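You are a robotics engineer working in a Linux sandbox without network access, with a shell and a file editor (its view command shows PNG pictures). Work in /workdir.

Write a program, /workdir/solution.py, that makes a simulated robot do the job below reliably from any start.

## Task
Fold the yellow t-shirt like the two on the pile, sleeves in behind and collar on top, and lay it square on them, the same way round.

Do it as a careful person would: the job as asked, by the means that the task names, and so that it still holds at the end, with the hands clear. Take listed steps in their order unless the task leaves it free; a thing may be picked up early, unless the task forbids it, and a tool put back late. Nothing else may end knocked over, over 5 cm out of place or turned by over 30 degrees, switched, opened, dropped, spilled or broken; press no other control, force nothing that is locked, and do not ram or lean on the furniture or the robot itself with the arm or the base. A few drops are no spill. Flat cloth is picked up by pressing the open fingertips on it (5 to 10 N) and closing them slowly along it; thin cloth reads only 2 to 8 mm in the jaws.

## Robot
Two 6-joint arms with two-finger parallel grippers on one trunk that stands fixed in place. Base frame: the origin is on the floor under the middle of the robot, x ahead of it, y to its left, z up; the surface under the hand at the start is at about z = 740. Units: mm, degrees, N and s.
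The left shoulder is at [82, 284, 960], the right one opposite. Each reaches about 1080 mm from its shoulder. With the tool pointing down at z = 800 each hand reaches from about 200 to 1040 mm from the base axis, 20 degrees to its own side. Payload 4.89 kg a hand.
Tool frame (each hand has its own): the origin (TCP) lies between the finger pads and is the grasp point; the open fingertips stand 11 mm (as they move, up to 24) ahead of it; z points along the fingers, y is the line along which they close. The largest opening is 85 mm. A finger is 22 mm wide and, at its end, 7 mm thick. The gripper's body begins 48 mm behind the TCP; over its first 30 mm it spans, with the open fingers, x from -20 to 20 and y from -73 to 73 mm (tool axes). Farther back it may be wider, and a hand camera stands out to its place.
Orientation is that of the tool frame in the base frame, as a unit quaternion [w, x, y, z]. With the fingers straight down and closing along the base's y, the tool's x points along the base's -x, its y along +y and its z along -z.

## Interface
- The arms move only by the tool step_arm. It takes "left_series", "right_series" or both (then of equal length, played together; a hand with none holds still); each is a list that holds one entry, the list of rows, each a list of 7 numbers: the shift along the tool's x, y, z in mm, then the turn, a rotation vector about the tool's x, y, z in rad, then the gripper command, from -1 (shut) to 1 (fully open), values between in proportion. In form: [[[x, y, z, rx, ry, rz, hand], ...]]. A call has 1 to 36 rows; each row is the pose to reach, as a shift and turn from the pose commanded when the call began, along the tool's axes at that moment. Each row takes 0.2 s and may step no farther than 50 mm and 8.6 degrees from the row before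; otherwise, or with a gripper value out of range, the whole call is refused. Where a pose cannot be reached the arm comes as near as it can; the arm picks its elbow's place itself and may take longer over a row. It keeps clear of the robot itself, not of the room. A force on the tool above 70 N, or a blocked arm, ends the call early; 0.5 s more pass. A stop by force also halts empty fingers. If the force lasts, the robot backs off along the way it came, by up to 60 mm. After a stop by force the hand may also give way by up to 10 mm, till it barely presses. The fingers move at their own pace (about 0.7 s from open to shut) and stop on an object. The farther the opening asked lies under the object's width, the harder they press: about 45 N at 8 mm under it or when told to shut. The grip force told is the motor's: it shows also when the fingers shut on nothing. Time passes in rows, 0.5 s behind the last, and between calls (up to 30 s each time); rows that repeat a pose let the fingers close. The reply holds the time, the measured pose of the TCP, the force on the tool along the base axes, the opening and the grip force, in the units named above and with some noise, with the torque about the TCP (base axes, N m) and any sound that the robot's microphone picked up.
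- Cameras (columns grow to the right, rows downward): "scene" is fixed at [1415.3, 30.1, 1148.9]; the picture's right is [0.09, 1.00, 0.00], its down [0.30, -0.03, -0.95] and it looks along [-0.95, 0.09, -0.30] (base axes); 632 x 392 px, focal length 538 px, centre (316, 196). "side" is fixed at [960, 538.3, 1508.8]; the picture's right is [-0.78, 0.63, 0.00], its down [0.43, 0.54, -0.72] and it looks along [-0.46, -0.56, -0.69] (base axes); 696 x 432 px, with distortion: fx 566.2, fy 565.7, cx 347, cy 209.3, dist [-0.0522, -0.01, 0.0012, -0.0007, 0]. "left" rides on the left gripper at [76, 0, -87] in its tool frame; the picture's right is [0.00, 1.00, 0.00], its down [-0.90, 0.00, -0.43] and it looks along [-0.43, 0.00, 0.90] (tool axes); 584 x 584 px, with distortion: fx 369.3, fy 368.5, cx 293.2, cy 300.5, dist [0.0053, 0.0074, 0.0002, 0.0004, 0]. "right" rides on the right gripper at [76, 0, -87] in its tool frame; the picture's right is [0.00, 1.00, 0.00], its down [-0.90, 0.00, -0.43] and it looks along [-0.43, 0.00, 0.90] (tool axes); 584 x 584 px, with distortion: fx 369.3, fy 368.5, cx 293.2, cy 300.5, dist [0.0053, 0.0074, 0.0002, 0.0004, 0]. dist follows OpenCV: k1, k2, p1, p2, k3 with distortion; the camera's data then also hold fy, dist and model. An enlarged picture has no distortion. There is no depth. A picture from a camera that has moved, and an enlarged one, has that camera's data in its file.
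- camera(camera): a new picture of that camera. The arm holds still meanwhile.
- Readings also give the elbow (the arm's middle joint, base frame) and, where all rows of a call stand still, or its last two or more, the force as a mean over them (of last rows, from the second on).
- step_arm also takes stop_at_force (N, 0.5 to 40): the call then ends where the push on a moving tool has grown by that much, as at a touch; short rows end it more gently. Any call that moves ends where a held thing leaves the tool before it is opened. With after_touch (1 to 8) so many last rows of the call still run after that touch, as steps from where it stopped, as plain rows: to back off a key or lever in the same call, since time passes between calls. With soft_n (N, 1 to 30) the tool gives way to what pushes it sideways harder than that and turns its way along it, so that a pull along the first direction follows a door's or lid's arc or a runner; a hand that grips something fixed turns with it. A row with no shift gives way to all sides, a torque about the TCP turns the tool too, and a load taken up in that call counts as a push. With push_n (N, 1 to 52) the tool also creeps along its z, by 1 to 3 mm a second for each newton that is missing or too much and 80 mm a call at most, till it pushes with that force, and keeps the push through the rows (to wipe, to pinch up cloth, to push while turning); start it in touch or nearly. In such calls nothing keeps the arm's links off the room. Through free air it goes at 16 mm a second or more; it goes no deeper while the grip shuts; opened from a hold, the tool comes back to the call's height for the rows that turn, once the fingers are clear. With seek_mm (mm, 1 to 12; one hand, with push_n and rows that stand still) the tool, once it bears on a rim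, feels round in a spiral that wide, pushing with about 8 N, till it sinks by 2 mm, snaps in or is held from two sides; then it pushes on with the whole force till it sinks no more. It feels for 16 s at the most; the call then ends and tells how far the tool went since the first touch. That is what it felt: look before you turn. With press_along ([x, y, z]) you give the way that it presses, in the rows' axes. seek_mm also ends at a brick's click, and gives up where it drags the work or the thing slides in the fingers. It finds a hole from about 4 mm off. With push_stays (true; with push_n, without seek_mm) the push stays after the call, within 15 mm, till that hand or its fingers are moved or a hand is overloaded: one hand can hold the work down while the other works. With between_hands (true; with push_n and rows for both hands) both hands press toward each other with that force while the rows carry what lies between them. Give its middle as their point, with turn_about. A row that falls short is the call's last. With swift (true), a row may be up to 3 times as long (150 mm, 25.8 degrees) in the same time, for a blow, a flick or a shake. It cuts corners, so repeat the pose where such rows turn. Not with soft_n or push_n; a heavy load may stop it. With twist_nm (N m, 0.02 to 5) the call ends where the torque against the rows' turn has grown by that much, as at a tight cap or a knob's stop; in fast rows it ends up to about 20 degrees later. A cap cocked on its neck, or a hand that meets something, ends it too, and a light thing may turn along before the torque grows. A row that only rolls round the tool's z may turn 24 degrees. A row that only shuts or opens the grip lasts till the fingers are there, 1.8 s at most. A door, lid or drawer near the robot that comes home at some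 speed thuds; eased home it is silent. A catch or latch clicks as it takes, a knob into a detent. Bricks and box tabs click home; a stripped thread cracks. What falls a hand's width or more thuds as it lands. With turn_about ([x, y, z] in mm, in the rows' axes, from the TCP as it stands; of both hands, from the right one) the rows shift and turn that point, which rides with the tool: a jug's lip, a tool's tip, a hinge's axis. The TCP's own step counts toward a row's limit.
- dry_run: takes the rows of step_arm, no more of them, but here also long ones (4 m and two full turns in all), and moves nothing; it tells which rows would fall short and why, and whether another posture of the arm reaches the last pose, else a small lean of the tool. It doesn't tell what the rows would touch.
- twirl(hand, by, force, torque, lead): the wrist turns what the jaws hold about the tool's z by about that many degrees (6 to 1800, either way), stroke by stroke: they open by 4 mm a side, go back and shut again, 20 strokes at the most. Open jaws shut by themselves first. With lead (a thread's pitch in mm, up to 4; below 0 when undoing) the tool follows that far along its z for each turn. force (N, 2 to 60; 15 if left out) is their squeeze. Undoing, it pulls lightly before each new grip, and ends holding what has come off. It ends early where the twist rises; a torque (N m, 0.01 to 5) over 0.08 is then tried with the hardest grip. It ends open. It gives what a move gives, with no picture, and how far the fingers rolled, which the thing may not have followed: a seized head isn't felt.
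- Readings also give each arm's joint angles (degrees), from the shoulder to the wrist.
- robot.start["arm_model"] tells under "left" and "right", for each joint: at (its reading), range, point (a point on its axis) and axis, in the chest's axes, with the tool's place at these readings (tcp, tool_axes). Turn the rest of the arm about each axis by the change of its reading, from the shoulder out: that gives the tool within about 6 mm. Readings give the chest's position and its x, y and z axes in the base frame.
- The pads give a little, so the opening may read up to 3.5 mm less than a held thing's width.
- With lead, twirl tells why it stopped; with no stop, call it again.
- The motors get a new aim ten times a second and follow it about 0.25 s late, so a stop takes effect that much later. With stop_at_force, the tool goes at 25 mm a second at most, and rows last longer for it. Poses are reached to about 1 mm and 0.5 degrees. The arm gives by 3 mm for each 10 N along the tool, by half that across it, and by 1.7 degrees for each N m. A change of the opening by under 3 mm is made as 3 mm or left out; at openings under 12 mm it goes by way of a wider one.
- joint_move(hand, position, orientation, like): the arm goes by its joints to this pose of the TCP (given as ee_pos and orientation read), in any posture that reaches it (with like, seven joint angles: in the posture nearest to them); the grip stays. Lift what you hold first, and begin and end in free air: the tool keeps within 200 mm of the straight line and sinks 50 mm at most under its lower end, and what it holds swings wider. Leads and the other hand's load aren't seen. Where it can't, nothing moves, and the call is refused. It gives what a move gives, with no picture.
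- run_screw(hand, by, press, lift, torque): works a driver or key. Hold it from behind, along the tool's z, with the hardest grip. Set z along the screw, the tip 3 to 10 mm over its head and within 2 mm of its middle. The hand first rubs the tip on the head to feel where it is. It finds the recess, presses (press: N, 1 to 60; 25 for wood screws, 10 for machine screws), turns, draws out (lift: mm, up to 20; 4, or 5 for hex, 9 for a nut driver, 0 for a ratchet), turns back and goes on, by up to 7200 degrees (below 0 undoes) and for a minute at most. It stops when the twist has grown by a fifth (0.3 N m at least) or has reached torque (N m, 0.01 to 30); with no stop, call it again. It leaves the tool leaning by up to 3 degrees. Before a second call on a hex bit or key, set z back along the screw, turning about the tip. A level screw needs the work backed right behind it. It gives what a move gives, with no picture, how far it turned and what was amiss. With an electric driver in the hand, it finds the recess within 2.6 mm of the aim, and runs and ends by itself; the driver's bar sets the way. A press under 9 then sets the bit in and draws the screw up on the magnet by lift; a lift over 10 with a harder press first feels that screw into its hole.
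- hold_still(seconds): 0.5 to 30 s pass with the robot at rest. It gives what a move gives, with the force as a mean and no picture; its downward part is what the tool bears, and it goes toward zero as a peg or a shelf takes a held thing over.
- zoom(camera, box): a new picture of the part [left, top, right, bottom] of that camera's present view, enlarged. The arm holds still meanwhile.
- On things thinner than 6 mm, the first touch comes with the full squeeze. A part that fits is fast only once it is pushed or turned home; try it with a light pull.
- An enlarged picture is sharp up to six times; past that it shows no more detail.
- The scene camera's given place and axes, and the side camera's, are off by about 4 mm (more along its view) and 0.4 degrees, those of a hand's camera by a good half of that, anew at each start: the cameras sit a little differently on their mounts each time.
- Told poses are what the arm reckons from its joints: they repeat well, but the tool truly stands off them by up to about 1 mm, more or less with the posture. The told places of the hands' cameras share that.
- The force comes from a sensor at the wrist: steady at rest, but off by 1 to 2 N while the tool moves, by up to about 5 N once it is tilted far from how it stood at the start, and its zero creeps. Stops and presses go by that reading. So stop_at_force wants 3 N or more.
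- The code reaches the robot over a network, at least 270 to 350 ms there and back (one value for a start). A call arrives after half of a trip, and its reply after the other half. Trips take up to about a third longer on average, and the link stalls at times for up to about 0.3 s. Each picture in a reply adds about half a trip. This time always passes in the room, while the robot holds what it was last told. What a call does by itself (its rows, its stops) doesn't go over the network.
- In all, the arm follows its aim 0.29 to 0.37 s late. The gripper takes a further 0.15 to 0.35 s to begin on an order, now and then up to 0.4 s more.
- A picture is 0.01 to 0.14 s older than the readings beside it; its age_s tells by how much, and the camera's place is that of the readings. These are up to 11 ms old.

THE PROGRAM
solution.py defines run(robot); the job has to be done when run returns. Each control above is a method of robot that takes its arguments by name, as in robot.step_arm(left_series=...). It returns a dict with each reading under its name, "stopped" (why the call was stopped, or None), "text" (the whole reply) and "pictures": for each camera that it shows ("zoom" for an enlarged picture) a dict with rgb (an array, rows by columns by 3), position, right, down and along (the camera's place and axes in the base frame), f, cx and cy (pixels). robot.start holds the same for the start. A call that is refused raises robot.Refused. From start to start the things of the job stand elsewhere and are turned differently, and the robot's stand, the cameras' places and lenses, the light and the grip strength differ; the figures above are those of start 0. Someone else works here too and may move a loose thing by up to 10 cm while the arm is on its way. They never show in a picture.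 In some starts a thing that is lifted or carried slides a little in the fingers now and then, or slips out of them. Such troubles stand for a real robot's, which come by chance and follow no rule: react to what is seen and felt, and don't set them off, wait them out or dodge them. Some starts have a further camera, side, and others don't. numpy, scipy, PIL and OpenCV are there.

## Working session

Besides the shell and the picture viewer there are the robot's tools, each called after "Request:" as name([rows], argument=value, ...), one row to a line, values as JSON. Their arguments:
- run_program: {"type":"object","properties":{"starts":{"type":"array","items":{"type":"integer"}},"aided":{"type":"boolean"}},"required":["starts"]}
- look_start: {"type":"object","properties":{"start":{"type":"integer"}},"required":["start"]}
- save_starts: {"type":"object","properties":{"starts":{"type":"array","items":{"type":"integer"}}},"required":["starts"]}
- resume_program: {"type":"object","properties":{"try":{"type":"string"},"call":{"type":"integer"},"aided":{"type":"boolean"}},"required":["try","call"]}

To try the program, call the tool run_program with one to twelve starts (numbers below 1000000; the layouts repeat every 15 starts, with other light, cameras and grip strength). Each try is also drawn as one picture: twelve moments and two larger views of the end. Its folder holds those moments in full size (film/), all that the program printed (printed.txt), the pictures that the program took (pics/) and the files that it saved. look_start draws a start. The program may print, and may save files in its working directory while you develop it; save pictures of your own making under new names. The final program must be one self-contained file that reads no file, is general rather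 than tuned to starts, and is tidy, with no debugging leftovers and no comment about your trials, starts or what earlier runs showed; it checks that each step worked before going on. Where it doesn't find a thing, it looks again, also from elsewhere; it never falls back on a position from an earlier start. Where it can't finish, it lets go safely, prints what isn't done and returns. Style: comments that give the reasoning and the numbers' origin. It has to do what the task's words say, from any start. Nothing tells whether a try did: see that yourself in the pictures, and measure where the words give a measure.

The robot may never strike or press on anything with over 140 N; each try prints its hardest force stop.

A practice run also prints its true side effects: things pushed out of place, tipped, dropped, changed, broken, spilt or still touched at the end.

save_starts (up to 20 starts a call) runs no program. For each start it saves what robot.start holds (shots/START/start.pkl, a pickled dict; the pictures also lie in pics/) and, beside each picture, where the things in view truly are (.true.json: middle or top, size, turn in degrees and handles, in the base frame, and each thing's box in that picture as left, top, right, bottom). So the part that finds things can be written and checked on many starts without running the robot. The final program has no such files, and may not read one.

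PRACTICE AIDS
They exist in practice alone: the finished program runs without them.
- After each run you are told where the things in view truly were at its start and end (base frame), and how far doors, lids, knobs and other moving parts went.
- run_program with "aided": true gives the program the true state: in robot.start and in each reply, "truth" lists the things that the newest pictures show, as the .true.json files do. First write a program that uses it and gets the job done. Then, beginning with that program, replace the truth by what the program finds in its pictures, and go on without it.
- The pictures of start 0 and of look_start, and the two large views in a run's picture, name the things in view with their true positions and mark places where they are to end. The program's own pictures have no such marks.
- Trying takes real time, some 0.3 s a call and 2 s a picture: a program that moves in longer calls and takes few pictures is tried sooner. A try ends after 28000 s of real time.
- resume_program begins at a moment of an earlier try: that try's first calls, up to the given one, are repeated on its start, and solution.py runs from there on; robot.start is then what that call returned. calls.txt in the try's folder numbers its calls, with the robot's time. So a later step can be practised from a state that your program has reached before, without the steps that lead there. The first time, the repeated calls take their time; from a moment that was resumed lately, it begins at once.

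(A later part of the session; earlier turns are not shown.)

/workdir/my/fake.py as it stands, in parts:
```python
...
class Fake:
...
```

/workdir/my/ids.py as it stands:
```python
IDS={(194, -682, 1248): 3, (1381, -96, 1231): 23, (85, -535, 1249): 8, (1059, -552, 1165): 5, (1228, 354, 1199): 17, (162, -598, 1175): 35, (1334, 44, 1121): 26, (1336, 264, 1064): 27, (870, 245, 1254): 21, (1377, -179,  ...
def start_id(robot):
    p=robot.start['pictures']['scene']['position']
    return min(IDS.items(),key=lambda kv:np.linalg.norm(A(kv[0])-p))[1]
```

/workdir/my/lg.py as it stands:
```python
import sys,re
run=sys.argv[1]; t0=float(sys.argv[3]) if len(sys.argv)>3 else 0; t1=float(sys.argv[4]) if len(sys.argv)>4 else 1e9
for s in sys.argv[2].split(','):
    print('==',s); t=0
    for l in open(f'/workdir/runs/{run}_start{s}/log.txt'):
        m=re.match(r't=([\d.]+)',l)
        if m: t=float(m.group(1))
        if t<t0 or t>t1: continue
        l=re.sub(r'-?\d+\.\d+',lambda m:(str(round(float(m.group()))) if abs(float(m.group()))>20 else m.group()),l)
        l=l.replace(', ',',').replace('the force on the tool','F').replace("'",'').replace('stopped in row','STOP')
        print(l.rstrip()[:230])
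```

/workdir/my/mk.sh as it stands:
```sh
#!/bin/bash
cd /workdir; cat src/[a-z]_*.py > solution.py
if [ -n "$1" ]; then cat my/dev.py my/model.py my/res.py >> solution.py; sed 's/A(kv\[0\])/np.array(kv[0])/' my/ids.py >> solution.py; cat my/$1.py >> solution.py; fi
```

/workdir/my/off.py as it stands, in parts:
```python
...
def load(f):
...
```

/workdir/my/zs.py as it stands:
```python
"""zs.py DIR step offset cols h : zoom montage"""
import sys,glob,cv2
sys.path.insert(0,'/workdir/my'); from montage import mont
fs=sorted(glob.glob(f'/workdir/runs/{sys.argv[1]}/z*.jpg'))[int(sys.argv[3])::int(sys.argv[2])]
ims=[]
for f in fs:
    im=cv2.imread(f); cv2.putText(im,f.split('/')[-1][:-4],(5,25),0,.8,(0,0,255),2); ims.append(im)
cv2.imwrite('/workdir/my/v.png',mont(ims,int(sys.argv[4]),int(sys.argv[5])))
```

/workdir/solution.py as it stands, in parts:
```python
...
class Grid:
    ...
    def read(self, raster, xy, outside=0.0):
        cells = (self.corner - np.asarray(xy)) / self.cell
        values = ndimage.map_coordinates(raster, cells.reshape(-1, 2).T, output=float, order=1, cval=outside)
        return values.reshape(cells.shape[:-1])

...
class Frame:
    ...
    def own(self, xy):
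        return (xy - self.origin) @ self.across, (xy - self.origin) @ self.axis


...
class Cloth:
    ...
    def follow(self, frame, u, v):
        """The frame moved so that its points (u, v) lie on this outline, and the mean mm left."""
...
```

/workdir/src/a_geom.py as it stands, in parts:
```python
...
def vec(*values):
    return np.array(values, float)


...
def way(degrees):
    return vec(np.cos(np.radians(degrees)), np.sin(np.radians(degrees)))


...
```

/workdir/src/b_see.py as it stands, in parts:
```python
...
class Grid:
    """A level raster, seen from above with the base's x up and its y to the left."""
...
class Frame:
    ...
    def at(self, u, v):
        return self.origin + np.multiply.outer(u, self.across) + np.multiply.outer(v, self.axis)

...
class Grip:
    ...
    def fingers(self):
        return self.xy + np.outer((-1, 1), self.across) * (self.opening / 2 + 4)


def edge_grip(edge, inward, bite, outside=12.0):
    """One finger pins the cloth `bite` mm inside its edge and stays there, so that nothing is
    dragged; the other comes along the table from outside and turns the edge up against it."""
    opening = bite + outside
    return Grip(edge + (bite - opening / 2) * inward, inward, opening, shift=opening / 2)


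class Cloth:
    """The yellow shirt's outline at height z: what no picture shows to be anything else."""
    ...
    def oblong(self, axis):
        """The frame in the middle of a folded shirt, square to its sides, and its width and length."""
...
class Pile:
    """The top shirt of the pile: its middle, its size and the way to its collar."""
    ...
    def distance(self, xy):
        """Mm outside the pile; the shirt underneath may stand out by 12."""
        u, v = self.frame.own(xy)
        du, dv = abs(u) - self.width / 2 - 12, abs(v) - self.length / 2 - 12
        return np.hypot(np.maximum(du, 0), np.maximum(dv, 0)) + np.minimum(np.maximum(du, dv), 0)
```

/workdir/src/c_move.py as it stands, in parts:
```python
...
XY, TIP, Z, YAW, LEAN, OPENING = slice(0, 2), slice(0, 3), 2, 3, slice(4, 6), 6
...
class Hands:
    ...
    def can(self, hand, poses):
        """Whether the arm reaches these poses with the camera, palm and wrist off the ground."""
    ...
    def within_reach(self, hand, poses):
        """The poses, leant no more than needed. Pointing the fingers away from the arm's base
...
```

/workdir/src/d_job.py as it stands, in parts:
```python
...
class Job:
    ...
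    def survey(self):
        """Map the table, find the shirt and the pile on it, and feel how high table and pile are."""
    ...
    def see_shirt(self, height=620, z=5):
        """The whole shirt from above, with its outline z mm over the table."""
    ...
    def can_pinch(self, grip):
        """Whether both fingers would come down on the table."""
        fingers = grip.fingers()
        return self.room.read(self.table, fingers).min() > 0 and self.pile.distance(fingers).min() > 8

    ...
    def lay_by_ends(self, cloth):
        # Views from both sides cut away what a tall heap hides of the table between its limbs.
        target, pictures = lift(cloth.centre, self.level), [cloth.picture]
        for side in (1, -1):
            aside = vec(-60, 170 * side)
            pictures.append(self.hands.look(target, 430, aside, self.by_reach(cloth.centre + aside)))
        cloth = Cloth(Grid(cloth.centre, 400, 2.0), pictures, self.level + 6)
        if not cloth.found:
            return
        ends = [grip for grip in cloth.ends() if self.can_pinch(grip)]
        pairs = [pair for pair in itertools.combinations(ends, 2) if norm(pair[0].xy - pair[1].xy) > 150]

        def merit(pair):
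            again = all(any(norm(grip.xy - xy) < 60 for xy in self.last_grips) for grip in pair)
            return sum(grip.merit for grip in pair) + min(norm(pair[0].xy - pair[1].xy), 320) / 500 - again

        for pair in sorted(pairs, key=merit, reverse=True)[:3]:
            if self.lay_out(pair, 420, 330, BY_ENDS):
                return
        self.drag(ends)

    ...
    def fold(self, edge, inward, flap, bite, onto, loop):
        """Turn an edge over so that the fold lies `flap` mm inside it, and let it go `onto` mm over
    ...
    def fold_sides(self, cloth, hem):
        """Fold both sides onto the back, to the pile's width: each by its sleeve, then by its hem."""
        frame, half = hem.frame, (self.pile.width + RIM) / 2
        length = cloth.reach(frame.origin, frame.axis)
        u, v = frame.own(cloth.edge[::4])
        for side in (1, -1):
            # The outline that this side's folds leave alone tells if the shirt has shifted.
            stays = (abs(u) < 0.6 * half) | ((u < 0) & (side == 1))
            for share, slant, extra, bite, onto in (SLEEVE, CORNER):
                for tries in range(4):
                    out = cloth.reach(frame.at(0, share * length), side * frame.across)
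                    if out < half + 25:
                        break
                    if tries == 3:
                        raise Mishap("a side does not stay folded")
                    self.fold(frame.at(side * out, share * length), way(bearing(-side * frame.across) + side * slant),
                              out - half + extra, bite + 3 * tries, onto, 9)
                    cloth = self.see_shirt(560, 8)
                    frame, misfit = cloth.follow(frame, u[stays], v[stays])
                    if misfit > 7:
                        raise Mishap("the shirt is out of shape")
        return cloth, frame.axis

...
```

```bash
        strain, hand, pinch, up, lay = min(plans, key=lambda plan: plan[0], default=[np.inf] * 5)
        if strain == np.inf:
            raise Mishap("no hand can carry the shirt to the pile")
        hands.pinch({hand: pinch})
        hands.move({hand: up + lay[:1]})
        hands.move({hand: lay[1:]}, stride=32)
        self.shirt_at = pile.frame.origin


BITE, GIVE = 36, 20


def release(last, onwards, bite, opening=22):
    """Waypoints that open the fingers and draw them off an edge, the way that it points."""
    free = altered(last, opening=opening)
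    return [free, altered(free, xy=free[XY] + (bite + 14) * onwards, z=free[Z] + 5),
            altered(free, xy=free[XY] + (bite + 30) * onwards, z=free[Z] + 90, lean=0.6 * free[LEAN])]
E
cat >> src/c_move.py <<'E'

    def let_go(self, hand):
        free = altered(self.at[hand], z=self.at[hand][Z] + 8, opening=36)
        self.move({hand: [altered(free, opening=self.at[hand][OPENING]), free,
                          altered(free, z=max(free[Z], TABLE + 150))]})
E
cat > my/e10.py <<'E'
def run(robot):
    spy,job=resumed(robot,739.8,(781,59),781,(480,-110)); H=job.hands
    try:
        job.room=Grid(vec(650,-100),vec(600,1100),5.); job.table=np.full(job.room.shape,100.)
        job.main='left'; job.see_pile(781); TAG[0]='f'
        cloth=job.see_shirt(); hem=find_hem(cloth,240,350); F=hem.frame; log('frame',F.origin,bearing(F.axis),hem.width,job.is_flat(cloth,hem),job.is_face_up(cloth,hem))
        cloth,axis=job.fold_sides(cloth,hem); f,w,l=cloth.oblong(axis); log('strip',f.origin,bearing(f.axis),w,l)
        mv=H.move
        def move(ways,*a,**k):
            h=list(ways)[0]; n=len(ways[h])
            if len(ways)==1 and n==9 and k.get('stride')==32:
                for i,j in((0,2),(2,3),(3,5),(5,6)): mv({h:ways[h][i:j]},*a,**k); shot(spy,lift(f.origin,820),260,f'hem{j}')
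                return mv({h:ways[h][6:]},*a,**k)
            if len(ways)==1 and n==6 and k.get('stride')==32:
                P=job.pile.frame.origin; shot(spy,lift(H.at[h][XY],900),230,'hang')
                for i,j in((0,1),(1,3)): mv({h:ways[h][i:j]},*a,**k); shot(spy,lift(P,840),220,f'lay{j}')
                return mv({h:ways[h][3:]},*a,**k)
            return mv(ways,*a,**k)
        H.move=move; TAG[0]='half'
        cloth,axis=job.fold_hem(cloth,axis); f,w,l=cloth.oblong(axis); log('pack',f.origin,bearing(f.axis),w,l); shot(spy,lift(f.origin,760),160,'half')
        job.carry(cloth,axis); TAG[0]='end'
        cloth=job.see_shirt(480,58); f,w,l=cloth.oblong(job.pile.frame.axis); log('end',job.pile.frame.own(f.origin),bearing(f.axis)-bearing(job.pile.frame.axis),w,l); shot(spy,lift(f.origin,800),160,'end')
    except Exception: log(traceback.format_exc())
E
sed -i 's/^Job.log=.*$//' my/dev.py; my/mk.sh e10; cat > my/t8.py <<'E'
exec(open('/workdir/my/off.py').read()); exec(open('/workdir/src/c_move.py').read()); exec(open('/workdir/src/d_job.py').read())
import time
for D in sorted(glob.glob('runs/007_*')+glob.glob('runs/005_*')):
    out=[]
    for f in sorted(glob.glob(D+'/p*.pkl')):
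        try: p,t,d=load(f)
        except Exception as e: continue
        if not t or p['position'][2]<1150: continue
        c=Cloth(Grid(t['centre'][:2],400,2.),[p],745)
        if not c.found or not c.whole: continue
        h=find_hem(c,243,351)
        if h: out.append(f"{f.split('/')[-1][:3]}:{t['lies_open']} {'F' if Job.is_flat(None,c,h) else '-'}{'U' if Job.is_face_up(None,c,h) else '-'}{'p' if c.shows_print(h.frame.at(0,.88*h.width)) else '-'}")
        elif t['lies_open']>.8: out.append(f"{f.split('/')[-1][:3]}:{t['lies_open']} nohem")
    print(D[5:],' | '.join(out))
p,t,d=load('runs/009_start7/p02_flat.pkl'); c=Cloth(Grid(t['centre'][:2],400,2.),[p],745); h=find_hem(c,243,351); u,v=h.frame.own(c.edge[::4])
for n in('p03_Lm','p04_Ls','p05_Rs','p06_Rh'):
    p,t,d=load(f'runs/009_start7/{n}.pkl'); c=Cloth(Grid(t['centre'][:2],400,2.),[p],748); st=(abs(u)<56)|((u<0)&('L' in n)); t0=time.time()
    for off in((0,0),(60,-70)):
        F,m=c.follow(Frame(h.frame.origin+off,h.frame.axis),u[st],v[st]); print(n,(F.origin-h.frame.origin).round(1),round(bearing(F.axis)-bearing(h.frame.axis),1),round(m,1),round(time.time()-t0,2))
f,w,l=c.oblong(h.frame.axis); print(h.frame.own(f.origin),bearing(f.axis),w,l)
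E
python3 my/t8.py
```

```text
005_start0 p08:0.61 --- | p10:0.85 F--
005_start10 
005_start11 p08:0.61 --- | p10:0.84 F--
005_start14 
005_start15 
005_start17 p08:0.48 --- | p10:0.76 ---
005_start2 
005_start20 
005_start25 
005_start29 
005_start5 p08:0.59 ---
005_start6 
007_start0 p09:0.63 --- | p10:0.91 F--
007_start10 
007_start12 p09:0.65 --- | p10:0.91 F--
007_start13 p09:0.63 --- | p10:0.9 F--
007_start14 
007_start2 p09:0.6 --- | p10:0.86 F--
007_start3 p09:0.62 --- | p10:0.9 F-- | p11:0.9 FUp
007_start4 p09:0.64 --- | p10:0.87 nohem | p12:0.87 nohem
007_start5 p09:0.61 --p | p10:0.91 F--
007_start7 p09:0.62 --p | p10:0.9 F--
007_start8 p09:0.6 --- | p10:0.9 F--
007_start9 p09:0.62 --- | p10:0.93 F--
p03_Lm [-2.  -4.9] -0.2 2.0 0.03
p03_Lm [-2.  -4.9] -0.2 2.0 0.06
p04_Ls [-1.3 -5. ] -0.3 2.0 0.02
p04_Ls [-1.3 -5. ] -0.3 2.0 0.06
p05_Rs [-0.5 -3. ] 1.4 2.5 0.06
p05_Rs [  4.4 -10.2] 0.5 2.5 0.11
p06_Rh [  8.  -13.6] 0.1 3.7 0.05
p06_Rh [  8.3 -14.2] 0.0 3.7 0.1
(np.float64(3.515982112788144), np.float64(207.83788201636727)) -149.24395651477286 201.0 428.10271317963645
```

```bash
cd /workdir; python3 - <<'E'
def sub(f,a,b):
    s=open(f).read(); assert s.count(a)==1,(f,a,s.count(a)); open(f,'w').write(s.replace(a,b))
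D='src/d_job.py'
sub(D,'''        u, v = frame.own(cloth.edge[::4])
        for side in (1, -1):
            # The outline that this side's folds leave alone tells if the shirt has shifted.
            stays = (abs(u) < 0.6 * half) | ((u < 0) & (side == 1))
''','''        for side in (1, -1):
''')
sub(D,'''                    cloth = self.see_shirt(560, 8)
                    frame, misfit = cloth.follow(frame, u[stays], v[stays])
''','''                    # The other half's outline, which this fold leaves alone, tells if the shirt has shifted.
                    u, v = frame.own(cloth.edge[::4])
                    cloth = self.see_shirt(560, 8)
                    frame, misfit = cloth.follow(frame, u[side * u < 30], v[side * u < 30])
''')
E
my/mk.sh e10; python3 -c "exec(open('/workdir/solution.py').read().replace(\"'log.txt'\",\"'/tmp/l.txt'\"))"
```

```text
(no output)
```

Request:
resume_program(try="007_start7", call=43, aided=true)

```text
start 7: the program ran to its end; ended at 196 s after 33 calls; force stops 0; side effects: none; picture: runs/010_start7/film.png
truly, at the start (base frame, mm): yellow t-shirt middle [733.0, 359.0, 762.0], its own corners (two of the hem, then the upper outer ends) [[696.0, 372.0, 742.0], [682.0, 352.0, 741.0], [731.0, 268.0, 741.0], [647.0, 466.0, 734.0]], the middle of its top edge [739.0, 409.0, 741.0], 27% lying open
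truly, at the end (base frame, mm): yellow t-shirt middle [467.0, -129.0, 750.0], its own corners (two of the hem, then the upper outer ends) [[622.0, -3.0, 753.0], [646.0, -75.0, 754.0], [429.0, -210.0, 762.0], [396.0, -161.0, 768.0]], the middle of its top edge [298.0, -214.0, 742.0], 49% lying open
```

```bash
cd /workdir; python3 my/lg.py 010 7 | cut -c1-150; python3 my/fv.py 010_start7 '_f|half' 6 380; cp my/v.png my/v2.png; python3 my/zs.py 010_start7 1 0 3 300
```

```text
== 7
t=112 #1 real=5 | l6 [765,93,1073] F=[0.5,0.4,0.8] w=85
pic p01_s #3 {own_corners: [[583,125,742],[725,-144,742],[494,-311,741],[313,1.0,741]],neck: [298,-214,742],top_z: 772,lies_open: 0.9}
t=115 #4 real=2 | r1 [532,-110,1256] F=[0.9,-1.4,-0.1] w=85
pic p02_f #6 {own_corners: [[583,125,742],[725,-144,742],[494,-311,741],[313,1.0,741]],neck: [298,-214,742],top_z: 772,lies_open: 0.9}
frame [661,-11.5] -150 316 True False
t=120 #7 real=5 | l6 [766,93,1074] F=[0.4,0.2,0.4] w=85 | r6 [420,-340,1257] F=[0.7,-0.4,0.4] w=85
t=127 #8 real=57 | l25 [476,-311,768] F=[2.3,-1.4,7.4] w=3.6
t=132 #9 real=42 | l17 [364,-144,874] F=[2.2,-0.9,0.8] w=22
t=135 #10 real=8 | l10 [420,220,1145] F=[-0.5,0.2,-0.5] w=22 | r10 [420,-340,1257] F=[0.4,-0.2,-0.2] w=85
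t=137 #11 real=5 | r6 [536,-111,1197] F=[1.0,-0.3,0.8] w=85
pic p03_f #13 {own_corners: [[584,125,742],[693,-162,742],[414,-194,753],[313,1.0,741]],neck: [298,-214,742],top_z: 796,lies_open: 0.74}
t=142 #14 real=3 | l4 [420,220,1145] F=[0.4,0.8,0.3] w=22 | r4 [420,-220,1198] F=[0.4,-0.1,0.5] w=85
t=148 #15 real=21 | l24 [693,-146,766] F=[1.1,-0.6,4.5] w=2.5
t=152 #16 real=26 | l15 [629,-21,868] F=[1.7,-1.4,0.3] w=22
t=155 #17 real=5 | l4 [629,-21,868] F=[0.8,-2.0,0.7] w=22 | r4 [560,-340,1198] F=[0.2,-0.4,0.0] w=85
t=157 #18 real=2 | l8 [524,-87,1196] F=[-1.0,0.5,-0.3] w=85
pic p04_f #20 {own_corners: [[584,125,742],[645,-75,754],[415,-194,753],[313,1.0,741]],neck: [298,-214,742],top_z: 796,lies_open: 0.7}
t=166 #21 real=48 | l22 [295,-12,768] F=[-1.2,4.7,15.3] w=2.5
t=171 #22 real=60 | l18 [398,-225,873] F=[-0.4,1.5,-0.2] w=22
t=172 #23 real=4 | l4 [399,-225,874] F=[-0.5,1.7,-1.0] w=22 | r4 [420,-459,1198] F=[1.1,-0.2,0.6] w=85
t=175 #24 real=2 | l8 [509,-86,1197] F=[-0.1,0.1,0.2] w=85
pic p05_f #26 {own_corners: [[544,108,744],[644,-74,753],[429,-210,762],[393,-159,772]],neck: [298,-214,742],top_z: 779,lies_open: 0.54}
t=183 #27 real=17 | l20 [551,84,766] F=[-1.2,3.1,10.4] w=2.0
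t=188 #28 real=24 | l16 [638,-53,869] F=[-0.5,1.9,-0.7] w=22
t=191 #29 real=2 | l10 [420,220,1142] F=[0.3,0.2,0.7] w=22 | r10 [420,-459,1198] F=[-0.1,-0.5,-0.1] w=85
t=194 #30 real=2 | r8 [531,-109,1197] F=[0.6,-1.1,0.1] w=85
pic p06_f #32 {own_corners: [[622,-3.0,753],[646,-75,754],[429,-210,762],[396,-161,768]],neck: [298,-214,742],top_z: 783,lies_open: 0.49}
strip [482,-117] -151 174 417
Traceback (most recent call last):
  File "solution.py",line 1273,in run
    cloth,axis=job.fold_hem(cloth,axis); f,w,l=cloth.oblong(axis); log(pack,f.origin,bearing(f.axis),w,l); shot(spy,lift(f.origin,760),160,half)
               ~~~~~~~~~~~~^^^^^^^^^^^^
  File "solution.py",line 1151,in fold_hem
    self.fold(frame.at(0,-length / 2),frame.axis,flap,24 + 4 * tries,38,20)
    ~~~~~~~~~^^^^^^^^^^^^^^^^^^^^^^^^^^^^^^^^^^^^^^^^^^^^^^^^^^^^^^^^^^^^^^^^^^^^
  File "solution.py",line 1114,in fold
    raise Mishap("an edge is out of reach")
<run_path>.Mishap: an edge is out of reach
Traceback (most recent call last):
  File "/workdir/my/zs.py", line 8, in <module>
    cv2.imwrite('/workdir/my/v.png',mont(ims,int(sys.argv[4]),int(sys.argv[5])))
                                    ~~~~^^^^^^^^^^^^^^^^^^^^^^^^^^^^^^^^^^^^^^^
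  File "/workdir/my/montage.py", line 4, in mont
    w=max(i.shape[1] for i in ims)
ValueError: max() iterable argument is empty
```

View /workdir/my/v2.png

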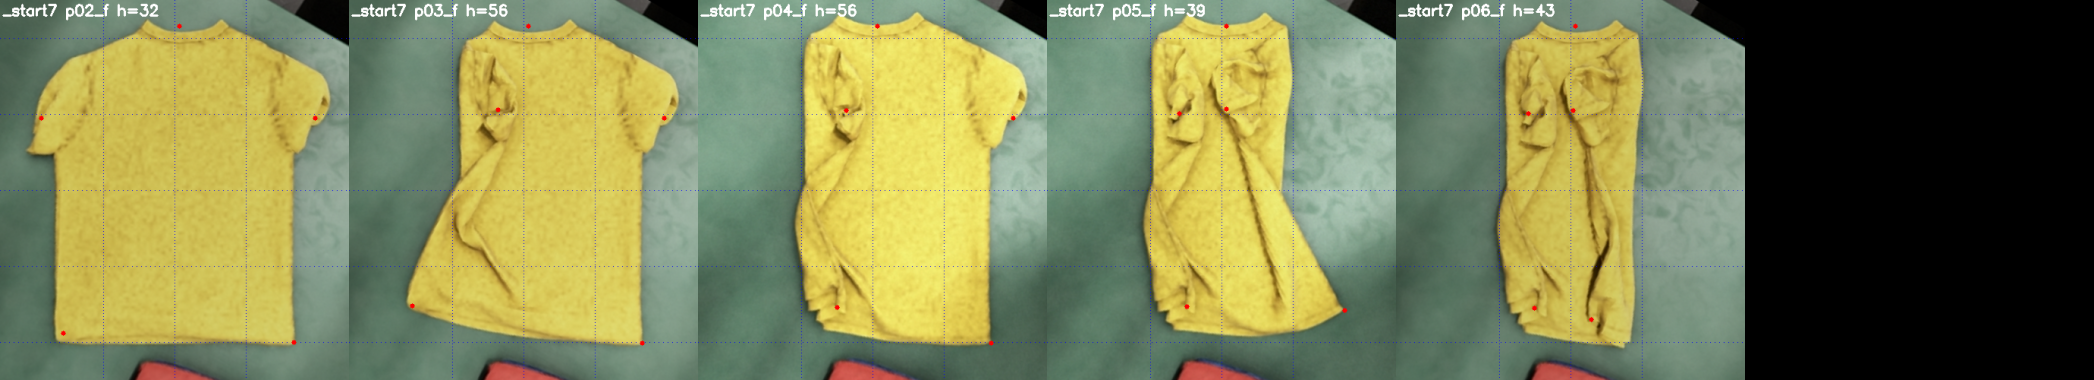

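View /workdir/my/v.png

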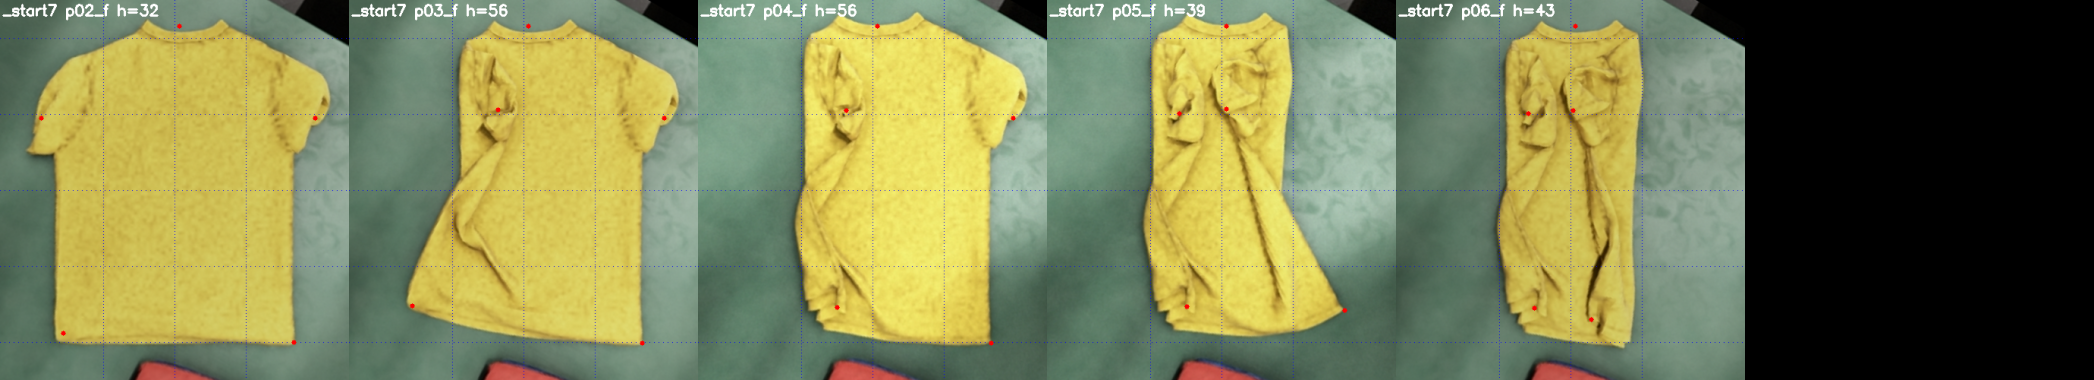

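```bash
cd /workdir; cat > my/off2.py <<'E'
exec(open('/workdir/my/off.py').read()); exec(open('/workdir/src/c_move.py').read()); exec(open('/workdir/src/d_job.py').read())
from fake import Fake
def mkjob(n,D=None):
    job=Job(Fake(n)); job.survey(); return job
E
cat > my/t9.py <<'E'
exec(open('/workdir/my/off2.py').read())
job=mkjob(7); H=job.hands
p,t,d=load('runs/010_start7/p06_f.pkl'); c=Cloth(Grid(t['centre'][:2],400,2.),[p],748); f,w,l=c.oblong(way(-150))
p,t,d=load('runs/010_start7/p01_s.pkl'); job.pile=Pile(Grid(vec(781,59),300,1.),p,781)
g=edge_grip(f.at(0,-l/2),f.axis,24); print(job.pile.distance(g.fingers()),job.can_pinch(g))
job.can_pinch=lambda g:True
st=H.strain
def strain(h,w):
    r=st(h,w); print(h,r,H.can(h,np.array(w)).astype(int), None if H.within_reach(h,w) is None else (H.within_reach(h,w)[:,LEAN]-np.array(w)[:,LEAN]).round()[-5:].tolist()); return r
H.strain=strain
job.fold(f.at(0,-l/2),f.axis,l-220,24,38,20)
E
python3 my/t9.py
```

```text
[-8.03808795 34.19923695] False
left inf [1 1 1 1 1 1 1 1 1 1 1 1 1 1 1 1 0 0 0 0 0 0] [[-18.0, 31.0], [-7.0, 15.0], [-7.0, 15.0], [-2.0, 6.0], [-14.0, 35.0]]
left inf [1 1 1 1 1 1 1 1 1 1 1 1 1 1 1 1 1 1 1 1 1 1] [[0.0, 0.0], [0.0, 0.0], [0.0, 0.0], [0.0, 0.0], [0.0, 0.0]]
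right 74.99999999991319 [1 1 1 1 1 1 1 1 1 1 1 1 1 1 1 1 1 0 0 0 0 0] [[-6.0, -5.0], [-18.0, -14.0], [-18.0, -14.0], [-23.0, -19.0], [-6.0, -5.0]]
right 69.99999999991319 [1 1 1 1 1 1 1 1 1 1 1 1 1 1 1 1 1 0 0 0 0 0] [[-6.0, -5.0], [-18.0, -14.0], [-18.0, -14.0], [-23.0, -19.0], [-6.0, -5.0]]
```

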